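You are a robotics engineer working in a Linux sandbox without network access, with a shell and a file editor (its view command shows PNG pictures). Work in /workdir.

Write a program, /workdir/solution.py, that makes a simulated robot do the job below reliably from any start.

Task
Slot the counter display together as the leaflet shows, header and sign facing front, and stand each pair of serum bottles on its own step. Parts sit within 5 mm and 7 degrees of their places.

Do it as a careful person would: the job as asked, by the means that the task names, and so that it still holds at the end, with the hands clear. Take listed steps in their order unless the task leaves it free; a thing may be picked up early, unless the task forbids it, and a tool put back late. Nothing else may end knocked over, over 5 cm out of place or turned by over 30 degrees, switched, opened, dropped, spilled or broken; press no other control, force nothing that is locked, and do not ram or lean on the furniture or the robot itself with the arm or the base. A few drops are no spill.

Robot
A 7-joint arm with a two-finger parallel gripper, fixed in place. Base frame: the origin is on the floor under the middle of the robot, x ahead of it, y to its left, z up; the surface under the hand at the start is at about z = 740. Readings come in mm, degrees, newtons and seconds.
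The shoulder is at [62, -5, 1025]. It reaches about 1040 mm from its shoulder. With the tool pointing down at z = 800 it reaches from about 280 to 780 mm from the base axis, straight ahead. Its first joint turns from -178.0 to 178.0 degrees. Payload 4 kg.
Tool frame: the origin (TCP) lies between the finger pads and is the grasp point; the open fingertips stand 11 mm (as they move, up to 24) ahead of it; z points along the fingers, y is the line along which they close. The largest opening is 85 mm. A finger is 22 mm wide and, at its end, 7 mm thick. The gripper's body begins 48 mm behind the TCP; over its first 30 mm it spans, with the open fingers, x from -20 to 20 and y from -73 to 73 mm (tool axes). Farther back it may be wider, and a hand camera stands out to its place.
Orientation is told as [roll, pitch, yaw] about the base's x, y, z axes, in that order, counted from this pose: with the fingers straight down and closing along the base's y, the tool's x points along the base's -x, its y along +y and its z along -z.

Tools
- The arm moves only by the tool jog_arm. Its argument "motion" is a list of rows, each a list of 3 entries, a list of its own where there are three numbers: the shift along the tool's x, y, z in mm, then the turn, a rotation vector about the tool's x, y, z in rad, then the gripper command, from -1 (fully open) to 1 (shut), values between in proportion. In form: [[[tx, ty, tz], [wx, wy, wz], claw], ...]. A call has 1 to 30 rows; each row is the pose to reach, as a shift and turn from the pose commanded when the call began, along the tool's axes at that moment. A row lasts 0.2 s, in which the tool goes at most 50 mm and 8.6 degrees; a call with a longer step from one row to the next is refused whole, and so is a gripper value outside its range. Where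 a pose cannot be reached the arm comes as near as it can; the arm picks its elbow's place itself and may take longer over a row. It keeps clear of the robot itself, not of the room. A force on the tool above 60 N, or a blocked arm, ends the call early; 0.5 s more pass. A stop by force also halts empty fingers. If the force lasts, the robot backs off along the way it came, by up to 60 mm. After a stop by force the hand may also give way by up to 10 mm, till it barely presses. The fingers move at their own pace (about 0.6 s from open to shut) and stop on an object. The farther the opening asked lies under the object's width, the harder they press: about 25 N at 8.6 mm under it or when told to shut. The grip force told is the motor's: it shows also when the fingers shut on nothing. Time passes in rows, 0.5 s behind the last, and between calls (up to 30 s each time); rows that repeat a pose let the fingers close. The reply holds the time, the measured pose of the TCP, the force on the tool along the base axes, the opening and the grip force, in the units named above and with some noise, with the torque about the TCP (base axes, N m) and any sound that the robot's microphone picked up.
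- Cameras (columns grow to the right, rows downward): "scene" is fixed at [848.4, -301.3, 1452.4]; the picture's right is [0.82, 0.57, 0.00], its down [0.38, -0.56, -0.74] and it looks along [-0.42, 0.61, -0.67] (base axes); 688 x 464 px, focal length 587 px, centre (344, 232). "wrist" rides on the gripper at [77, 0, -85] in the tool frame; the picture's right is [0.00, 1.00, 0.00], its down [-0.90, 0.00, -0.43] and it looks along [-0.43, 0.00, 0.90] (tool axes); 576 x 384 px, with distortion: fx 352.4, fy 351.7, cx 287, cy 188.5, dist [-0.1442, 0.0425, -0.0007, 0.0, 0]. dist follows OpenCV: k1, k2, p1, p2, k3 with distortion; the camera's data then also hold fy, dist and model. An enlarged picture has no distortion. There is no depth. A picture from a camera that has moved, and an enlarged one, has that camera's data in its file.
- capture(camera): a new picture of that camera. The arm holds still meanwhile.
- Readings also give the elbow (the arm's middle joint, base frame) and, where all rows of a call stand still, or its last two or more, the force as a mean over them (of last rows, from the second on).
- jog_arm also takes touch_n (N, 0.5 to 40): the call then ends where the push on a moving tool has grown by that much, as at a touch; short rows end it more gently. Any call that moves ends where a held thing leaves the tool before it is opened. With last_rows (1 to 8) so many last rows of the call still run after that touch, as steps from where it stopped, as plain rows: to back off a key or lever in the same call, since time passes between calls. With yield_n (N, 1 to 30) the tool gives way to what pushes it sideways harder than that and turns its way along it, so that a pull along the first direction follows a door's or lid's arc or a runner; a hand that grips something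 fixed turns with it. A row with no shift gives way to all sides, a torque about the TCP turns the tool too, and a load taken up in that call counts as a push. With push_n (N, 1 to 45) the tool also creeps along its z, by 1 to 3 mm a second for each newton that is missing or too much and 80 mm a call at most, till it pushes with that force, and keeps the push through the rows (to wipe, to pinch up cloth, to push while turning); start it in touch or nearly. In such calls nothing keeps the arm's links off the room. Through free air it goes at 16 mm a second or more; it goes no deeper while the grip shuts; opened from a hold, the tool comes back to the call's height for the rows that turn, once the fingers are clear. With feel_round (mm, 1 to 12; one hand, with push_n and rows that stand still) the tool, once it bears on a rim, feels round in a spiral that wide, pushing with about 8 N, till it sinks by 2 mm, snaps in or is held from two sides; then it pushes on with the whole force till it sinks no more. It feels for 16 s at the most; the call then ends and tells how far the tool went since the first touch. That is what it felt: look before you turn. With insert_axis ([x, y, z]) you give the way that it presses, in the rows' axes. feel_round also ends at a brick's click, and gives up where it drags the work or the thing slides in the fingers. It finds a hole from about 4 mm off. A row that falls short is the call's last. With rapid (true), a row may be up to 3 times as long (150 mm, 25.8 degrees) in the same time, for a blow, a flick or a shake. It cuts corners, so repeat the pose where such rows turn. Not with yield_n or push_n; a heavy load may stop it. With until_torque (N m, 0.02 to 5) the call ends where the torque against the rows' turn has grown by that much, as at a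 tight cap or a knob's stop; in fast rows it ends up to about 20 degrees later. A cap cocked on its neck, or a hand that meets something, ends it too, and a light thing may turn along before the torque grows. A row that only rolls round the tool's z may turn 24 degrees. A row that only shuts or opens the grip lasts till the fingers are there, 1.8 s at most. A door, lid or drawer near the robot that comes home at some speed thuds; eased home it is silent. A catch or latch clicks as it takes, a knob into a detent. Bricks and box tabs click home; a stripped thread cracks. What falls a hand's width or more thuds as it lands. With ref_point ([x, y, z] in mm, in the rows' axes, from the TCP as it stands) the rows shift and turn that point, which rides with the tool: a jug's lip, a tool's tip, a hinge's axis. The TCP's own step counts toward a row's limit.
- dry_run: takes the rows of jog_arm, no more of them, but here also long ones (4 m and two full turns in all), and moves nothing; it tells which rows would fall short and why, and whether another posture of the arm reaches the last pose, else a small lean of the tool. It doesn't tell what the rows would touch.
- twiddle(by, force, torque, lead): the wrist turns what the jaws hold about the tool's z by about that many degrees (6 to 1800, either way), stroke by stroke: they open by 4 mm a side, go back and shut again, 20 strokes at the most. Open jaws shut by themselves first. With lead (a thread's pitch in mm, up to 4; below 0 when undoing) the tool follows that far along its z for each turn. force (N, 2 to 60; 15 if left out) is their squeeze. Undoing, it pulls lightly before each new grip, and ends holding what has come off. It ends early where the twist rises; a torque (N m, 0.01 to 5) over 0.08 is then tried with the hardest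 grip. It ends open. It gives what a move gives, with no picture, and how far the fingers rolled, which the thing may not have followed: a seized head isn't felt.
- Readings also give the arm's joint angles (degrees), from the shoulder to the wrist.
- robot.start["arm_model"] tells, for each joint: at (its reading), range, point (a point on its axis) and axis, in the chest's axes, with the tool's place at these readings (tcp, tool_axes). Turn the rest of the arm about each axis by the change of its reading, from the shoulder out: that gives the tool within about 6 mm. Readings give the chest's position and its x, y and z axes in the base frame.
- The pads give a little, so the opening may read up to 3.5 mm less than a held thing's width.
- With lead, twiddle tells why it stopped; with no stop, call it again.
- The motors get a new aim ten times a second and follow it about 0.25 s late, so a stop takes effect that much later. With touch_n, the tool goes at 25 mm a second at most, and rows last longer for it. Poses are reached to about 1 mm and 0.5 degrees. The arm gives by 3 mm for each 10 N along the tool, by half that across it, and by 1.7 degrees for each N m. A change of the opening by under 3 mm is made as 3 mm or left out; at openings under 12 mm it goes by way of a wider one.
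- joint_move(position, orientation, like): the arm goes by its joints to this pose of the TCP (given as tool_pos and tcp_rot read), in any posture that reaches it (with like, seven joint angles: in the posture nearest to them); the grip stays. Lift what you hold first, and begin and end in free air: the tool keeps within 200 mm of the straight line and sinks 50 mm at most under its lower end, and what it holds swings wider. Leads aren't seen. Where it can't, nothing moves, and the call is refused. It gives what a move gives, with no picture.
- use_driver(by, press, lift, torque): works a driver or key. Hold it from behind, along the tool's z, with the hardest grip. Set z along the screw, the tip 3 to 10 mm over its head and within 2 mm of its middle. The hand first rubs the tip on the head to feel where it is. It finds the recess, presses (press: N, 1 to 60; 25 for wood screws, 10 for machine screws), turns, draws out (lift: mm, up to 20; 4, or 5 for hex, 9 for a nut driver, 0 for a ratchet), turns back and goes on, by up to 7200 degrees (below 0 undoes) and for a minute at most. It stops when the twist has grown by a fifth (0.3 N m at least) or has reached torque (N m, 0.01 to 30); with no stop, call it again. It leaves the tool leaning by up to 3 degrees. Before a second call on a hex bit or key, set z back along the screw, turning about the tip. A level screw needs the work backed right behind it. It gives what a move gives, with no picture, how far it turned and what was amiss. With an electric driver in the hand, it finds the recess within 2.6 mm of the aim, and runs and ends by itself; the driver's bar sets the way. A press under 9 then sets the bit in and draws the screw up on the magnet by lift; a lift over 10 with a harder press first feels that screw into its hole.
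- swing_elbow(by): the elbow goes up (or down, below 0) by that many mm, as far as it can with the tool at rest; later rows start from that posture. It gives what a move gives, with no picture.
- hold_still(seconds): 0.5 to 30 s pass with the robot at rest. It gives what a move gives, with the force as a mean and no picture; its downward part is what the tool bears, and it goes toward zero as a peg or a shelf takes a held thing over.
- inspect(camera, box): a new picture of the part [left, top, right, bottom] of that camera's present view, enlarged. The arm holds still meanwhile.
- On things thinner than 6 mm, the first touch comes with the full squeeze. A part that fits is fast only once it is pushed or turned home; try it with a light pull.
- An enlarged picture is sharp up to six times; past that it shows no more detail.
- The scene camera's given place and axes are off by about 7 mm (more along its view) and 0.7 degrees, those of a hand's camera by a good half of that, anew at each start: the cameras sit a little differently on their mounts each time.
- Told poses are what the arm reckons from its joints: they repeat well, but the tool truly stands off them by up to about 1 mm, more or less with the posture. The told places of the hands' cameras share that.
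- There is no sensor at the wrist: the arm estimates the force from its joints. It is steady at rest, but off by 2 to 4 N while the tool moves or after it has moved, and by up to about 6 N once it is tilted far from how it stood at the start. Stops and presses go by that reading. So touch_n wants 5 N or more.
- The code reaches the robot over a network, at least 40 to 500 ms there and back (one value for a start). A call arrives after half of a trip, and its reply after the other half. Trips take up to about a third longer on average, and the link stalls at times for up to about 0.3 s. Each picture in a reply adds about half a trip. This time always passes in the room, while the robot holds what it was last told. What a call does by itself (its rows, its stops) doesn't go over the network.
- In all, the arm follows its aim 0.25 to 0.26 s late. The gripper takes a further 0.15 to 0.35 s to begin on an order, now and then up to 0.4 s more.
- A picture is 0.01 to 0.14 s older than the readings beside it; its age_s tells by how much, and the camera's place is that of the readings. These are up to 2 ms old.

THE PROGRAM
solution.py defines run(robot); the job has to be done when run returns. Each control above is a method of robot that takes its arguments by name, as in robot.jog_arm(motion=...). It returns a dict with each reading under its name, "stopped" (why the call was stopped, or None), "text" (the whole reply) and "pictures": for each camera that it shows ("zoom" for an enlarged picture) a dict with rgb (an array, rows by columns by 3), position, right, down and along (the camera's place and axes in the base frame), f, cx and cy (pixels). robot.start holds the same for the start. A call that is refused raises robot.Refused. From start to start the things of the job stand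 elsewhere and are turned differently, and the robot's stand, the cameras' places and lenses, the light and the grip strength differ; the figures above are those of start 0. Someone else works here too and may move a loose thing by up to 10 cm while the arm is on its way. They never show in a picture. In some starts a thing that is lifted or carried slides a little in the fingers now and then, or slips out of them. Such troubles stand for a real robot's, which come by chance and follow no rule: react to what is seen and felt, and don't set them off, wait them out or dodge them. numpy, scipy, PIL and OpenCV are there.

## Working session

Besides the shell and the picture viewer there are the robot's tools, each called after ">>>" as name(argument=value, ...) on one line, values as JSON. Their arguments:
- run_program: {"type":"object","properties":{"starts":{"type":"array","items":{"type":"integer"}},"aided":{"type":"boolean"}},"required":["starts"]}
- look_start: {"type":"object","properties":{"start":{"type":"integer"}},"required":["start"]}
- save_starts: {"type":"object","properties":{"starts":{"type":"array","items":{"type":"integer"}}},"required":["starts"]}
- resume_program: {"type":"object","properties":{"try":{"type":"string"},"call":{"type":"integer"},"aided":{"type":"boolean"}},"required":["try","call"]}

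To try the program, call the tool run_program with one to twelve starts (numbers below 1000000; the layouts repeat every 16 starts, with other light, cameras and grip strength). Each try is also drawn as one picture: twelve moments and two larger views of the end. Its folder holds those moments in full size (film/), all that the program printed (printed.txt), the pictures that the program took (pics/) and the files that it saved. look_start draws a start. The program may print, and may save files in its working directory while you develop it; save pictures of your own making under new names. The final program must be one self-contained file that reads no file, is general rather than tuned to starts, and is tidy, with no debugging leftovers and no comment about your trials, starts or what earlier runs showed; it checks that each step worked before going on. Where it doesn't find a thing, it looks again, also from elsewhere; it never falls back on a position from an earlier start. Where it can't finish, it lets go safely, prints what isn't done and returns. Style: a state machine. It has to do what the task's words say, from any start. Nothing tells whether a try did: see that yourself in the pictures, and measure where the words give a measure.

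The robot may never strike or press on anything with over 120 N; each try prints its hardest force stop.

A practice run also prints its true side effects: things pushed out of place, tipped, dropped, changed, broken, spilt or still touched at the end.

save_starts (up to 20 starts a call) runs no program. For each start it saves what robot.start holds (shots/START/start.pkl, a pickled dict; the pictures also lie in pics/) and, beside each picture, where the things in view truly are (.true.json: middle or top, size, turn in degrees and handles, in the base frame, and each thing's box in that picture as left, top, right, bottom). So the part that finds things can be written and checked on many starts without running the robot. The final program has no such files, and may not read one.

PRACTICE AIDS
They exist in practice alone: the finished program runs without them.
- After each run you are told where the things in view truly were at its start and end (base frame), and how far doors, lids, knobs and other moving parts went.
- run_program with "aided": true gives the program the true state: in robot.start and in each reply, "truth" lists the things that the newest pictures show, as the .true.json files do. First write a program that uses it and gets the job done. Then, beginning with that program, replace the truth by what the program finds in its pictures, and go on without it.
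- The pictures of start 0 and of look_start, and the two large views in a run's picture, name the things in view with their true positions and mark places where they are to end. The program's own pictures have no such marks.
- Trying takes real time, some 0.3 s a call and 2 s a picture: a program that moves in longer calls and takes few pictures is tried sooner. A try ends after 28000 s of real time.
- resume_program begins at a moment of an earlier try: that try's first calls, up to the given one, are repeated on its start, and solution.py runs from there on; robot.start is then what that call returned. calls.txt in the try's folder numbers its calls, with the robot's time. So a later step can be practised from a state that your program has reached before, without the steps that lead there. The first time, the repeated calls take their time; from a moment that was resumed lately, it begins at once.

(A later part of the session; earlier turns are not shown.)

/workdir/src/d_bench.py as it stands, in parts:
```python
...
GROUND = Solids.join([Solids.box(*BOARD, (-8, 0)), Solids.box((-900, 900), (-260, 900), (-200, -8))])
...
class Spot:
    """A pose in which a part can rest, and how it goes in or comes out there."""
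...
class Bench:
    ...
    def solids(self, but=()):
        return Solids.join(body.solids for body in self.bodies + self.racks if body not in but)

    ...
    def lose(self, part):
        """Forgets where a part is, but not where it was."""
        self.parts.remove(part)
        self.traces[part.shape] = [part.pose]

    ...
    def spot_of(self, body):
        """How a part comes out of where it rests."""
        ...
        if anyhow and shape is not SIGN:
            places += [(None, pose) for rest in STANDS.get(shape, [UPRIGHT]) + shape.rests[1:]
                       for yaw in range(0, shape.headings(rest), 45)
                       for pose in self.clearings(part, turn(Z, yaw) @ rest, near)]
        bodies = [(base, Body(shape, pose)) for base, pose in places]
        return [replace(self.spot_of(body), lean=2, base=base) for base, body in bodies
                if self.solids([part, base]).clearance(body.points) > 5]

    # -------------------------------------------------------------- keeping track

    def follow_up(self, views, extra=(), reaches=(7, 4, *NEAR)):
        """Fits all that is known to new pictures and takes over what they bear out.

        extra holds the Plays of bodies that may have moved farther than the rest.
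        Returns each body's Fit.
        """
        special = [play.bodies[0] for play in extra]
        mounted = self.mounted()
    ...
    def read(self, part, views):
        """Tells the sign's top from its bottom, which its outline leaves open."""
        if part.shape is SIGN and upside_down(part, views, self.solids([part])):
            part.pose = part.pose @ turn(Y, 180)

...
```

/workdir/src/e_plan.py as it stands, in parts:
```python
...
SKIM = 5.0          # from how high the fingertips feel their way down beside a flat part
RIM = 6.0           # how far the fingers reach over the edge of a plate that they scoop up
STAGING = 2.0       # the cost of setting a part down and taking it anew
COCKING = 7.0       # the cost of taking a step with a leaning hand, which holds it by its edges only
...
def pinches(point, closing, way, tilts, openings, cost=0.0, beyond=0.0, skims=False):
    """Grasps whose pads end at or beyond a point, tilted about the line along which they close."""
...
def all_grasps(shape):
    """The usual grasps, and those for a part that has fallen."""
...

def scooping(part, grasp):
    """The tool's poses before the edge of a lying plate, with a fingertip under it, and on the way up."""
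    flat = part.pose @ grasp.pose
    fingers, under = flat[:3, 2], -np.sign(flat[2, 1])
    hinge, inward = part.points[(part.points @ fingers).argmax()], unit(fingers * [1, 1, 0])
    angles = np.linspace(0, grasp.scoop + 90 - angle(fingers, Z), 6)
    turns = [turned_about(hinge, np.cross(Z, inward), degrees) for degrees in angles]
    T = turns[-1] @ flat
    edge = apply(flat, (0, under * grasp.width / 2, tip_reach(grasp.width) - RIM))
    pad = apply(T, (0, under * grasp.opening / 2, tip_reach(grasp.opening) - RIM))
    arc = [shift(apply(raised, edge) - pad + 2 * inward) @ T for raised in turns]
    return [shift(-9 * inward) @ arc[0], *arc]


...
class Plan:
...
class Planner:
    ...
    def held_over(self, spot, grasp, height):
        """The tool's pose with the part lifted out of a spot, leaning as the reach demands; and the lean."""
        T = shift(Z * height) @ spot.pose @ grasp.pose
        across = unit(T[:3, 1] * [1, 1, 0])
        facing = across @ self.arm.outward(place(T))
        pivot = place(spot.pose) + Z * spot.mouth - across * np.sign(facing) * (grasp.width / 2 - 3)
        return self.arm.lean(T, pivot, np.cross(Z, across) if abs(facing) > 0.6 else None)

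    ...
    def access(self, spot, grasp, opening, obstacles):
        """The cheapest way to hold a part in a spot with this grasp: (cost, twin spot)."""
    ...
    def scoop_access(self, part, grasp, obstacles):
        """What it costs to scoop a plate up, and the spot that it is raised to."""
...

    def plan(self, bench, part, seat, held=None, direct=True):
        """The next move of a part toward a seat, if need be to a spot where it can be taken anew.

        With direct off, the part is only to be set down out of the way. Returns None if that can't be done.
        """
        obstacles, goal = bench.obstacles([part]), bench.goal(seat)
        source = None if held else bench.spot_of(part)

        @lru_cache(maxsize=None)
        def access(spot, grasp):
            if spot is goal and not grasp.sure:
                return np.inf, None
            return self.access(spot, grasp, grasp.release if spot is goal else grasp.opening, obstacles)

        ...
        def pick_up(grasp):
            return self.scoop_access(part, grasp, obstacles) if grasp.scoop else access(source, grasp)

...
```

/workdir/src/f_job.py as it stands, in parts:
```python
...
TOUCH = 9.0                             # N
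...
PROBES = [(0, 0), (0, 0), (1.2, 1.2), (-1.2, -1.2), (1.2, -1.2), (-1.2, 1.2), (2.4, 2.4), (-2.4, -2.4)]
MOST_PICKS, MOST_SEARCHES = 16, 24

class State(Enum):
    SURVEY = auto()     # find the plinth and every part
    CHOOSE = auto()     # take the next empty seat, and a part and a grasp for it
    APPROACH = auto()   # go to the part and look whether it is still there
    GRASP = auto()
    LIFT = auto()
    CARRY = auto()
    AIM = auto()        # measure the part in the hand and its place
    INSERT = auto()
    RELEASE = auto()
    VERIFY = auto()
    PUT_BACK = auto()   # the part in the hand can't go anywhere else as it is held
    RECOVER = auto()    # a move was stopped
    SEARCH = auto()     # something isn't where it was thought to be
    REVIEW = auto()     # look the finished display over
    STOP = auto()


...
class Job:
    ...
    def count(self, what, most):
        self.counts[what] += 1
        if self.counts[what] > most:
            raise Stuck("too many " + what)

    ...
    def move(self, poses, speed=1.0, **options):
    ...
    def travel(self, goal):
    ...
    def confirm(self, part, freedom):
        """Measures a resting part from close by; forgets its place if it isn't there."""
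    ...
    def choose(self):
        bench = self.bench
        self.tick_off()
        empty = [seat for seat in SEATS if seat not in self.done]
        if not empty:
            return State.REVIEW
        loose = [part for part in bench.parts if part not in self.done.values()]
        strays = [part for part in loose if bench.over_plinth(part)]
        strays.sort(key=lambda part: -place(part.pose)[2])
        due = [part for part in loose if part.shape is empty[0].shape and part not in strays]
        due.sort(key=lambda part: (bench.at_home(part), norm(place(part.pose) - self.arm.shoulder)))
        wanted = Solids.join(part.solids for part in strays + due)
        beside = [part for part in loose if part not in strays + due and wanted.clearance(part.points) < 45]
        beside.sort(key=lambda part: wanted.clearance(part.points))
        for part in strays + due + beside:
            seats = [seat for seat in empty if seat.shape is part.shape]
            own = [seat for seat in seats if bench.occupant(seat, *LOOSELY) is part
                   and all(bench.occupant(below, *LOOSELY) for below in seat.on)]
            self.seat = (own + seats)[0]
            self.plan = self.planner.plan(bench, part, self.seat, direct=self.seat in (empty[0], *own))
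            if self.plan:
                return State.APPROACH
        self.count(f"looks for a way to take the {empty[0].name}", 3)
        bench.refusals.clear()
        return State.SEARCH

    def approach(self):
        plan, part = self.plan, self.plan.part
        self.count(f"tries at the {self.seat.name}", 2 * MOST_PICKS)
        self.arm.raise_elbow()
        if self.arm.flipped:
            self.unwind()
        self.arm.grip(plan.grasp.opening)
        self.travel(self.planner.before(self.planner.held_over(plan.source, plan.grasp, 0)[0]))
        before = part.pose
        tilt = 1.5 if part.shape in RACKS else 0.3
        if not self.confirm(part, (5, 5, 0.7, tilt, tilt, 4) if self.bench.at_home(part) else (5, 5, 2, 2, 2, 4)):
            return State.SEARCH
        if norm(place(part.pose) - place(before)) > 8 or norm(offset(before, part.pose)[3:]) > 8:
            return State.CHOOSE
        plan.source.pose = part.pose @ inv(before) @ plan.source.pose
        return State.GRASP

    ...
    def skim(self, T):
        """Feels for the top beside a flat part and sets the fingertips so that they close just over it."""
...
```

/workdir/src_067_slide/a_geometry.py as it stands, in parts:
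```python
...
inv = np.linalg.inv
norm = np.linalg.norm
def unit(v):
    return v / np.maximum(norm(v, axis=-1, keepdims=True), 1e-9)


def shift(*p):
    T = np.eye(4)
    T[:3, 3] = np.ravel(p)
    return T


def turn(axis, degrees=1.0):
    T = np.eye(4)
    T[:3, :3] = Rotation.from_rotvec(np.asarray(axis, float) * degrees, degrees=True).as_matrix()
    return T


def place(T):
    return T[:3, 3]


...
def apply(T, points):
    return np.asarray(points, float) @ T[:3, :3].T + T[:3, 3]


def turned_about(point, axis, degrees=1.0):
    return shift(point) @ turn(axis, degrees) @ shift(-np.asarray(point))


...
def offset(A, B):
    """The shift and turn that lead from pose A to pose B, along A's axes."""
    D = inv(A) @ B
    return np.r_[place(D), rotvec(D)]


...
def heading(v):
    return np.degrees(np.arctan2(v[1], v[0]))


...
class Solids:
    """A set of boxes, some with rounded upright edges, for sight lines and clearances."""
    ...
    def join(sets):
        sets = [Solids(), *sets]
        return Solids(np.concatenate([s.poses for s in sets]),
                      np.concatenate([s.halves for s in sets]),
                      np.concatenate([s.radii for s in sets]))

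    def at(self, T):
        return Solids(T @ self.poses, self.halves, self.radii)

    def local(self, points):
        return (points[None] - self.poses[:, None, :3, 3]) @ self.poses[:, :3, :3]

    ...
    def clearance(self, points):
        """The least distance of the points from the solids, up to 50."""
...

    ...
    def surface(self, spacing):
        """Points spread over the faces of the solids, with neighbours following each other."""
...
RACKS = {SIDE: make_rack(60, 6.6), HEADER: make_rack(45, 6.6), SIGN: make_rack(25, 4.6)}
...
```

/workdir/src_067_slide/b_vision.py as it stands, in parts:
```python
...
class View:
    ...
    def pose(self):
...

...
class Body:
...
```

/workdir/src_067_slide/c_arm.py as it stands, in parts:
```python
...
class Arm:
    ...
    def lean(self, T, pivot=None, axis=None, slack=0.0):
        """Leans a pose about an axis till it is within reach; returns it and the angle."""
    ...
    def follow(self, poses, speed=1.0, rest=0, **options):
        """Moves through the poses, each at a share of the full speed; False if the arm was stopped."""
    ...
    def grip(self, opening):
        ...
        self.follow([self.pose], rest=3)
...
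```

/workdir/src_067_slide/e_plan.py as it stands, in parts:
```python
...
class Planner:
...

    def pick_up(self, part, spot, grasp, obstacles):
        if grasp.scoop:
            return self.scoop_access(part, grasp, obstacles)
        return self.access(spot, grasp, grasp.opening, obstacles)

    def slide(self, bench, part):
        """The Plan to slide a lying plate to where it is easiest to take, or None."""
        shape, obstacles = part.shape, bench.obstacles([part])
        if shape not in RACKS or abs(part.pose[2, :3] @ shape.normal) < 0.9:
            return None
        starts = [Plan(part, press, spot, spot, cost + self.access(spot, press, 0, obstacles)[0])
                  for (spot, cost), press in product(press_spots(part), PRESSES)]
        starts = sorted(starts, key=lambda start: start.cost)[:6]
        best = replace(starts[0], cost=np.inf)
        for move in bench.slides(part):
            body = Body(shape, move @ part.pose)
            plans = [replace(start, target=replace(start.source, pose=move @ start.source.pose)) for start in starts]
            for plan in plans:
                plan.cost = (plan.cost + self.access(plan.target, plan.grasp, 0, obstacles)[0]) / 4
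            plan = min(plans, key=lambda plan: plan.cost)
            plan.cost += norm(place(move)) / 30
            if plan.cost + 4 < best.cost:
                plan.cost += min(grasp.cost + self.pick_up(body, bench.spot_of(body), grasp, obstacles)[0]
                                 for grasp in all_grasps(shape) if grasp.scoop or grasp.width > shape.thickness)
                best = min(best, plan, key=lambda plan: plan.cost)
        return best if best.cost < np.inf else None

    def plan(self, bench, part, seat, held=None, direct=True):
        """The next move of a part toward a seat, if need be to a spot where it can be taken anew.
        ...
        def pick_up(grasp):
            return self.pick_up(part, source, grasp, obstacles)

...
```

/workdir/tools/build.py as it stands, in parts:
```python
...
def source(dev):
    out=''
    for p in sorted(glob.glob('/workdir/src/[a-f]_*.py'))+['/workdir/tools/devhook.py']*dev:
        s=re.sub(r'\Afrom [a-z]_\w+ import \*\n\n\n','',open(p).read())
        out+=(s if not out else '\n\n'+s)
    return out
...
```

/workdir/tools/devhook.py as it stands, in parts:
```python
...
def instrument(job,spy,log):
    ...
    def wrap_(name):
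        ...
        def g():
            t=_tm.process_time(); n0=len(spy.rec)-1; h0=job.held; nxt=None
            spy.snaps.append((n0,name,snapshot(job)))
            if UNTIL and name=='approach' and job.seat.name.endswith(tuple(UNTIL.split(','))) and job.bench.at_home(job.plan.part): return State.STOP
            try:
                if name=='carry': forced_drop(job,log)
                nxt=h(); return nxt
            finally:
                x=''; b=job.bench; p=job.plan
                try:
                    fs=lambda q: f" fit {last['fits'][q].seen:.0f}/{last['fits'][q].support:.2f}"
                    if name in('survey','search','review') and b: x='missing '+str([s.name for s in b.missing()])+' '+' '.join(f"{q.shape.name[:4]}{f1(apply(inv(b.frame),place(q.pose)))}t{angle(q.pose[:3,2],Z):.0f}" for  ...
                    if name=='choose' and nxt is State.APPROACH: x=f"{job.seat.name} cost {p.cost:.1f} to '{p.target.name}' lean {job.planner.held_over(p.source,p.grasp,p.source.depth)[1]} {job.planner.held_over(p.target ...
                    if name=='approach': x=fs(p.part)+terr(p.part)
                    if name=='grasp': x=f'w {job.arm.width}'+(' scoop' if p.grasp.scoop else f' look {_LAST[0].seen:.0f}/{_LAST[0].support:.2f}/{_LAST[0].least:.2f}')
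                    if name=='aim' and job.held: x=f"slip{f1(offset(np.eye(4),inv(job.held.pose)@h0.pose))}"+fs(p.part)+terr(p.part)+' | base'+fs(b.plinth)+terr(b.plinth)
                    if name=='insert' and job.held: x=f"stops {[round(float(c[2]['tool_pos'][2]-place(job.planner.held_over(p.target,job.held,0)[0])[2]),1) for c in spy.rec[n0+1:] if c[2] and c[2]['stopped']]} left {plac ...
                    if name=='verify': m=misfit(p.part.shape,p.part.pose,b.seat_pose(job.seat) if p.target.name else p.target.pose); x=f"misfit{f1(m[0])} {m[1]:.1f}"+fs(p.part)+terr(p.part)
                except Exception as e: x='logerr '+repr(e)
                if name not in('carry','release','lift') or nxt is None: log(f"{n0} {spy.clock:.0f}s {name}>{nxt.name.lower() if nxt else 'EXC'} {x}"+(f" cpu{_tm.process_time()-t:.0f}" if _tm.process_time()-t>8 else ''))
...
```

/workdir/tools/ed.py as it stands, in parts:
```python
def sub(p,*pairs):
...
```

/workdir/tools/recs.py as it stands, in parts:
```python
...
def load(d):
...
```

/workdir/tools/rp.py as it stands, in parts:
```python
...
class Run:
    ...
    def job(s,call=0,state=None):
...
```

```bash
cd /workdir && export PYTHONPATH=tools:$PYTHONPATH && sed -n '/^class Solids/,/def hide/p' src/a_geometry.py; sed -n '/^class Shape/,/def edge/p' src/a_geometry.py; sed -n '/^def make_rack/,/^PLINTH/p' src/a_geometry.py | head -24; head -22 src/a_geometry.py; python - <<'E'
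import pickle,glob,numpy as np
seen={}
for f in glob.glob('runs/07[01]*/calls.pkl')+glob.glob('runs/05[0-6]*/calls.pkl'):
    rec=pickle.load(open(f,'rb')); L=int(f.split('start')[1].split('/')[0])%16
    T=[t for c in rec[:40] if c[2] and c[2].get('truth') for t in c[2]['truth']]
    le=[t for t in T if 'leaflet' in t['name']]; pl=[t for t in T if 'plinth' in t['name']]
    if le and pl:
        d=np.array(le[0]['centre'])-pl[0]['centre']; seen[L]=(round((d[0]-d[1])*.7071),round((d[0]+d[1])*.7071),round(d[2]),{k:v for k,v in le[0].items() if k in('size','turn','yaw','tilt','turn_deg')})
for k in sorted(seen): print(k,seen[k])
E
```

```text
class Solids:
    """A set of boxes, some with rounded upright edges, for sight lines and clearances."""

    def __init__(self, poses=(), halves=(), radii=()):
        self.poses = np.reshape(poses, (-1, 4, 4)).astype(float)
        self.halves = np.reshape(halves, (-1, 3)).astype(float)
        self.radii = np.ravel(radii).astype(float)

    @staticmethod
    def box(xs, ys, zs, radius=0.0):
        ends = np.array([xs, ys, zs], float)
        return Solids(shift(ends.mean(1)), np.ptp(ends, axis=1) / 2, radius)

    @staticmethod
    def join(sets):
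        sets = [Solids(), *sets]
        return Solids(np.concatenate([s.poses for s in sets]),
                      np.concatenate([s.halves for s in sets]),
                      np.concatenate([s.radii for s in sets]))

    def at(self, T):
        return Solids(T @ self.poses, self.halves, self.radii)

    def local(self, points):
        return (points[None] - self.poses[:, None, :3, 3]) @ self.poses[:, :3, :3]

    def only(self, keep):
        return Solids(self.poses[keep], self.halves[keep], self.radii[keep])

    def near(self, centre, radius):
        return self.only(self.distances(np.array([centre]))[:, 0] < radius)

    def distances(self, points):
        """Signed distance of each point (columns) from each solid (rows)."""
        q = np.abs(self.local(points)) - self.halves[:, None]
        radii = self.radii[:, None]
        across = q[..., :2] + radii[..., None]
        across = norm(np.maximum(across, 0), axis=-1) + np.minimum(across.max(-1), 0) - radii
        up = q[..., 2]
        outside = np.hypot(np.maximum(across, 0), np.maximum(up, 0))
        return outside + np.minimum(np.maximum(across, up), 0)

    def clearance(self, points):
        """The least distance of the points from the solids, up to 50."""
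        groups = np.resize(points, (len(points) // 20 + 1, 20, 3))
        rough = self.distances(groups[:, 10])
        close = rough - norm(groups - groups[:, 10:11], axis=-1).max(1) <= rough.min(initial=50.0)
        return self.only(close.any(1)).distances(groups[close.any(0)].reshape(-1, 3)).min(initial=50.0)

    def hide(self, eye, points, grow=0.0):
class Shape:
    """A part's model: points along its edges, each with the face that it bounds, and solids."""

    def __init__(self, name, colour, solids, rests, twins=(np.eye(4),)):
        self.name, self.colour, self.back = name, colour, colour
        self.solids = Solids.join(solids)
        self.points = self.solids.surface(10)
        self.rests = rests                  # the turns in which it can lie on a level top
        self.twins = twins                  # the turns that leave it looking the same
        self.round = False
        self.lookalikes = []                # changes of pose that leave it looking nearly the same
        self.proof = 0.5                    # the share of its outline that has to show
        self.band = 5.0                     # how far inside its outline its colours are looked for
        self.normal = self.thickness = None     # of a plate
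        self.rows = []

    def edge(self, a, b, left, right, both=True, spacing=4.0):
def make_rack(half, gap):
    """Two rails along x that hold a plate upright."""
    rails = [(gap / 2, gap / 2 + 7.7), (-gap / 2 - 7.7, -gap / 2)]
    shape = Shape("rack", KRAFT, [Solids.box((-half, half), ys, (-6, 6)) for ys in rails], [UPRIGHT])
    for near, far in rails:
        shape.plate([(-half, near), (half, near), (half, far), (-half, far)], X, Y, 6, KRAFT, KRAFT, KRAFT)
    return shape


def make_bottle(name, colour):
    solids = [Solids.box((-13, 13), (-13, 13), (-34, 14), 13),
              Solids.box((-9, 9), (-9, 9), (14, 34), 9)]
    spins = [turn(Z, spin) for spin in range(0, 360, 15)]
    shape = Shape(name + " bottle", colour, solids, [UPRIGHT, turn(Y, 90)], spins)
    shape.round, shape.proof = True, 0.33
    profile = [(0, -34), (11, -34), (13, -31.5), (13, -21), (13, -5), (13, 11), (12, 14),
               (9.1, 16), (9.1, 33.3), (8.4, 34), (0, 34)]
    shape.lathe(profile, [colour] * 3 + [WHITE] + [colour] * 6)
    return shape


PLINTH, SIDE, STEP, HEADER, SIGN = make_plinth(), make_side(), make_step(), make_header(), make_sign()
"""Slots a card counter display together and stands six serum bottles on its steps.

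Every part is found by fitting its model to the camera pictures. A state machine
takes the parts in the leaflet's order: find, pick, carry, insert, check.
Lengths are in mm, angles in degrees, poses are 4 x 4 matrices in the base frame.
"""
from collections import Counter
from copy import copy
from dataclasses import dataclass, replace
from enum import Enum, auto
from functools import cached_property, lru_cache
from itertools import product

import cv2
import numpy as np
from scipy.ndimage import gaussian_filter
from scipy.spatial import KDTree
from scipy.spatial.transform import Rotation

# ------------------------------------------------------------------ poses

X, Y, Z = np.eye(3)
0 (108, 282, 112, {'size': [420.0, 193.0, 265.0], 'yaw': -31.0, 'tilt': 0})
1 (-107, 252, 112, {'size': [420.0, 193.0, 265.0], 'yaw': -41.0, 'tilt': 0})
2 (-95, 275, 112, {'size': [420.0, 193.0, 265.0], 'yaw': -57.0, 'tilt': 0})
3 (-25, 293, 112, {'size': [420.0, 193.0, 265.0], 'yaw': -59.0, 'tilt': 0})
4 (-42, 289, 112, {'size': [420.0, 193.0, 265.0], 'yaw': -60.0, 'tilt': 0})
5 (28, 281, 112, {'size': [420.0, 193.0, 265.0], 'yaw': -33.0, 'tilt': 0})
6 (61, 277, 112, {'size': [420.0, 193.0, 265.0], 'yaw': -40.0, 'tilt': 0})
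7 (-24, 272, 112, {'size': [420.0, 193.0, 265.0], 'yaw': -43.0, 'tilt': 0})
8 (-25, 276, 112, {'size': [420.0, 193.0, 265.0], 'yaw': -47.0, 'tilt': 0})
9 (59, 236, 112, {'size': [420.0, 193.0, 265.0], 'yaw': -44.0, 'tilt': 0})
10 (107, 264, 112, {'size': [420.0, 193.0, 265.0], 'yaw': -51.0, 'tilt': 0})
11 (-49, 268, 112, {'size': [420.0, 193.0, 265.0], 'yaw': -42.0, 'tilt': 0})
12 (-89, 257, 112, {'size': [420.0, 193.0, 265.0], 'yaw': -51.0, 'tilt': 0})
13 (54, 280, 112, {'size': [420.0, 193.0, 265.0], 'yaw': -53.0, 'tilt': 0})
14 (57, 254, 112, {'size': [420.0, 193.0, 265.0], 'yaw': -51.0, 'tilt': 0})
15 (17, 266, 112, {'size': [420.0, 193.0, 265.0], 'yaw': -46.0, 'tilt': 0})
```

```bash
cd /workdir && export PYTHONPATH=tools:$PYTHONPATH && python - <<'E'
from ed import sub
sub('src/a_geometry.py','from scipy.spatial import KDTree\n','from scipy.optimize import linprog\nfrom scipy.spatial import KDTree\n')
sub('src/d_bench.py','''    # -------------------------------------------------------------- keeping track
''','''    # -------------------------------------------------------------- lying plates

    def tops(self, points):
        """The height of the table, the board or a rack at each of the points."""
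        floor = Solids.join([GROUND.at(self.frame), *(rack.solids for rack in self.racks)])
        over = (np.abs(floor.local(points)) < floor.halves[:, None])[..., :2].all(-1)
        return (over * (floor.poses[:, 2, 3] + floor.halves[:, 2])[:, None]).max(0)

    def settled(self, shape, pose):
        """The pose in which a lying plate has sunk as low on those tops as it can."""
        points = apply(pose, shape.solids.surface(5))
        middle, up = points.mean(0), pose[:3, :3] @ shape.normal
        terms = np.c_[(points - middle)[:, :2], np.ones(len(points))]
        dx, dy, height = linprog(Z, -terms, -self.tops(points), bounds=(None, None)).x
        tipping = np.degrees(np.cross(up * np.sign(up[2]), unit(np.array([-dx, -dy, 1]))))
        return shift(0, 0, height + shape.thickness / 2 - middle[2]) @ turned_about(middle, tipping) @ pose

    def behind(self, part, way, gap):
        """A frame on the ground, a gap behind a lying plate, whose x leads along a way through its middle."""
        middle = part.points.mean(0)
        lane = part.points[np.abs((part.points - middle) @ np.cross(Z, way)) < 15]
        foot = middle + way * (((lane - middle) @ way).min() - gap)
        return shift(*foot[:2], self.tops(foot[None])[0]) @ turn(Z, heading(way))

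    def pushed(self, part, way):
        """Yields how far a lying plate can be pushed along a way, and how it then lies."""
        things = Solids.join([self.surroundings, *(body.solids for body in self.bodies if body is not part)])
        least = min(things.clearance(part.points) - 2, 5)
        lowest = min(part.points[:, 2].mean(), self.level + part.shape.thickness / 2) - 1.5
        plate = Body(part.shape, self.settled(part.shape, part.pose))
        for distance in range(15, 200, 15):
            ahead = plate.points + way * 15
            if (self.tops(ahead) - ahead[:, 2]).max() > 5:
                return
            plate = Body(part.shape, self.settled(part.shape, shift(way * 15) @ plate.pose))
            if things.clearance(plate.points) < least or plate.points[:, 2].mean() < lowest:
                return
            yield distance, plate

    # -------------------------------------------------------------- keeping track
''')
sub('src/e_plan.py','''STAGING = 2.0 ''','''RUN_UP = 8.0        # the gap between the shut fingers and a plate that they are about to push
STAGING = 2.0 ''')
sub('src/e_plan.py','''def scooping(part, grasp):''','''# The shut fingers, with their tips just over the ground.
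PUSHERS = [grasp for closing in (X, Y) for grasp in pinches(Z * 2, closing, -Z, [0], (0, 0, 0), skims=True)]


def scooping(part, grasp):''')
sub('src/e_plan.py','''    def plan(self, bench, part, seat''','''    def pick_up(self, part, spot, grasp, obstacles):
        if grasp.scoop:
            return self.scoop_access(part, grasp, obstacles)
        return self.access(spot, grasp, grasp.opening, obstacles)

    def nudge(self, bench, part):
        """The Plan to push a lying plate by its edge to where it is easiest to take, or None."""
        shape, obstacles = part.shape, bench.obstacles([part])
        if shape not in RACKS or abs(part.pose[2, :3] @ shape.normal) < 0.9:
            return None
        best = Plan(part, None, None, None, np.inf)
        for way in (turn(Z, yaw)[:3, 0] for yaw in range(0, 360, 15)):
            start = Spot(shape, bench.behind(part, way, RUN_UP + 9), 3, 0, 30)
            entries = {pusher: self.access(start, pusher, 0, bench.obstacles())[0] for pusher in PUSHERS}
            pusher = min(entries, key=entries.get)
            for distance, plate in bench.pushed(part, way):
                end = replace(start, pose=start.pose @ shift(RUN_UP + distance, 0, 0))
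                cost = (entries[pusher] + self.access(end, pusher, 0, obstacles)[0]) / 4 + distance / 30
                if cost + 4 >= best.cost:
                    break
                spot = bench.spot_of(plate)
                cost += min(grasp.cost + self.pick_up(plate, spot, grasp, obstacles)[0]
                            for grasp in all_grasps(shape) if grasp.scoop or grasp.width > shape.thickness)
                if cost < best.cost:
                    best = Plan(part, pusher, start, end, cost)
        return best if best.grasp else None

    def plan(self, bench, part, seat''')
sub('src/e_plan.py',"            return self.scoop_access(part, grasp, obstacles) if grasp.scoop else access(source, grasp)","            return self.pick_up(part, source, grasp, obstacles)")
sub('src/f_job.py','MOST_PICKS, MOST_SEARCHES = 16, 24','MOST_PICKS, MOST_NUDGES, MOST_SEARCHES = 16, 6, 24')
sub('src/f_job.py','    APPROACH = auto()','    NUDGE = auto()      # a lying plate can\'t be taken where it is\n    APPROACH = auto()')
sub('src/f_job.py','''        self.count(f"looks for a way''','''        for part in due if self.counts["nudges"] < MOST_NUDGES else ():
            self.plan = self.planner.nudge(bench, part)
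            if self.plan:
                return State.NUDGE
        self.count(f"looks for a way''')
sub('src/f_job.py','''    def approach(self):''','''    def nudge(self):
        plan, arm, part = self.plan, self.arm, self.plan.part
        self.counts["nudges"] += 1
        start, end = (self.planner.held_over(spot, plan.grasp, 0)[0] for spot in (plan.source, plan.target))
        arm.grip(0)
        self.travel(self.planner.before(start))
        before = part.pose
        if self.confirm(part, (5, 5, 2, 2, 2, 4)) and norm(place(part.pose) - place(before)) < RUN_UP / 2:
            if arm.follow([arm.lean(shift(Z * SKIM) @ start)[0]], 0.3, touch_n=TOUCH):
                self.skim(start)
                arm.follow([shift(Z) @ end @ inv(start) @ arm.pose], 0.1, touch_n=TOUCH)
                part.pose = shift((place(arm.pose) - place(start)) * [1, 1, 0]) @ part.pose
            self.bench.lose(part)
            self.move([self.planner.before(arm.pose)], 0.4)
        return State.SEARCH

    def approach(self):''')
s=open('tools/devhook.py').read().replace("                    if name=='approach': x=","                    if name=='choose' and nxt is State.NUDGE: x=f'{p.part.shape.name} cost {p.cost:.1f} {f1(apply(inv(b.frame),place(p.source.pose)))} to {f1(apply(inv(b.frame),place(p.target.pose)))}'\n                    if name=='approach': x="); open('tools/devhook.py','w').write(s)
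E
grep -n "def turn\b\|def turn(\|def turned_about\|def shift\|def surface" -A7 src/a_geometry.py | head -60
cat > /tmp/n1.py <<'E'
from rp import *
for run,call in (('071_start3030',193),('056_start909',554),('056_start918',171)):
    r=Run(run); job=r.job(call,'choose'); b=job.bench
    part=[p for p in b.parts if p.shape in RACKS and abs(p.pose[2,:3]@p.shape.normal)>.9][0]
    s=b.settled(part.shape,part.pose); print(run,part.shape.name,apply(inv(b.frame),place(part.pose)),'settled off by',offset(part.pose,s))
    t=time.time(); p=job.planner.nudge(b,part); print('  ',round(time.time()-t),'s',p and (round(p.cost,1),apply(inv(b.frame),place(p.source.pose)),apply(inv(b.frame),place(p.target.pose)),job.planner.held_over(p.source,p.grasp,0)[1],job.planner.held_over(p.target,p.grasp,0)[1]))
E
python /tmp/n1.py
```

```text
32:def shift(*p):
33-    T = np.eye(4)
34-    T[:3, 3] = np.ravel(p)
35-    return T
36-
37-
38:def turn(axis, degrees=1.0):
39-    T = np.eye(4)
40-    T[:3, :3] = Rotation.from_rotvec(np.asarray(axis, float) * degrees, degrees=True).as_matrix()
41-    return T
42-
43-
44-def place(T):
45-    return T[:3, 3]
--
56:def turned_about(point, axis, degrees=1.0):
57-    return shift(point) @ turn(axis, degrees) @ shift(-np.asarray(point))
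58-
59-
60-def twist(x):
61-    """The pose that shifts by x[:3] and turns by the rotation vector x[3:]."""
62-    return shift(x[:3]) @ turn(x[3:])
63-
--
149:    def surface(self, spacing):
150-        """Points spread over the faces of the solids, with neighbours following each other."""
151-        points = []
152-        for T, half, radius in zip(self.poses, self.halves, self.radii):
153-            axes = [np.linspace(-h, h, int(np.ceil(2 * h / spacing)) + 1) for h in half]
154-            grid = np.stack(np.meshgrid(*axes), -1).reshape(-1, 3)
155-            grid = grid[(np.abs(grid) > half - 1e-6).any(1)]
156-            if radius:
071_start3030 header [-250.6    50.01   12.11] settled off by [ 0.    0.41 -0.08  0.24  0.   -0.31]
   116 s (np.float64(7.6), array([-250.6 ,  -17.58,    0.  ]), array([-250.6 ,    5.42,    0.  ]), 0.0, 0.0)
056_start909 sign [-272.25  -48.53    4.57] settled off by [-0.05 -3.47 -0.76 -3.67 -0.   -0.97]
   2 s (np.float64(4.7), array([-272.19,  -86.93,   -0.  ]), array([-272.23,  -63.93,   -0.  ]), 0.0, 0.0)
056_start918 header [-262.41  159.34   -0.27] settled off by [ 0.    0.06  0.   -0.36 -0.    0.02]
   1 s None
```

```bash
cd /workdir && wc -l src/*.py && cat /tmp/n1.py && grep -n "nudge\|NUDGE\|PUSHERS\|RUN_UP\|pick_up\|def tops\|def settled\|def behind\|def pushed\|linprog" src/*.py
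```

```text
   422 src/a_geometry.py
   411 src/b_vision.py
   247 src/c_arm.py
   495 src/d_bench.py
   329 src/e_plan.py
   528 src/f_job.py
  2432 total
from rp import *
for run,call in (('071_start3030',193),('056_start909',554),('056_start918',171)):
    r=Run(run); job=r.job(call,'choose'); b=job.bench
    part=[p for p in b.parts if p.shape in RACKS and abs(p.pose[2,:3]@p.shape.normal)>.9][0]
    s=b.settled(part.shape,part.pose); print(run,part.shape.name,apply(inv(b.frame),place(part.pose)),'settled off by',offset(part.pose,s))
    t=time.time(); p=job.planner.nudge(b,part); print('  ',round(time.time()-t),'s',p and (round(p.cost,1),apply(inv(b.frame),place(p.source.pose)),apply(inv(b.frame),place(p.target.pose)),job.planner.held_over(p.source,p.grasp,0)[1],job.planner.held_over(p.target,p.grasp,0)[1]))
src/a_geometry.py:17:from scipy.optimize import linprog
src/d_bench.py:262:    def tops(self, points):
src/d_bench.py:268:    def settled(self, shape, pose):
src/d_bench.py:273:        dx, dy, height = linprog(Z, -terms, -self.tops(points), bounds=(None, None)).x
src/d_bench.py:277:    def behind(self, part, way, gap):
src/d_bench.py:284:    def pushed(self, part, way):
src/e_plan.py:11:RUN_UP = 8.0        # the gap between the shut fingers and a plate that they are about to push
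src/e_plan.py:122:PUSHERS = [grasp for closing in (X, Y) for grasp in pinches(Z * 2, closing, -Z, [0], (0, 0, 0), skims=True)]
src/e_plan.py:221:    def pick_up(self, part, spot, grasp, obstacles):
src/e_plan.py:226:    def nudge(self, bench, part):
src/e_plan.py:233:            start = Spot(shape, bench.behind(part, way, RUN_UP + 9), 3, 0, 30)
src/e_plan.py:234:            entries = {pusher: self.access(start, pusher, 0, bench.obstacles())[0] for pusher in PUSHERS}
src/e_plan.py:237:                end = replace(start, pose=start.pose @ shift(RUN_UP + distance, 0, 0))
src/e_plan.py:242:                cost += min(grasp.cost + self.pick_up(plate, spot, grasp, obstacles)[0]
src/e_plan.py:263:        def pick_up(grasp):
src/e_plan.py:264:            return self.pick_up(part, source, grasp, obstacles)
src/e_plan.py:286:            picks = {held: (0, None)} if held else {grasp: pick_up(grasp) for grasp in grasps}
src/f_job.py:19:MOST_PICKS, MOST_NUDGES, MOST_SEARCHES = 16, 6, 24
src/f_job.py:25:    NUDGE = auto()      # a lying plate can't be taken where it is
src/f_job.py:249:        for part in due if self.counts["nudges"] < MOST_NUDGES else ():
src/f_job.py:250:            self.plan = self.planner.nudge(bench, part)
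src/f_job.py:252:                return State.NUDGE
src/f_job.py:257:    def nudge(self):
src/f_job.py:259:        self.counts["nudges"] += 1
src/f_job.py:264:        if self.confirm(part, (5, 5, 2, 2, 2, 4)) and norm(place(part.pose) - place(before)) < RUN_UP / 2:
```

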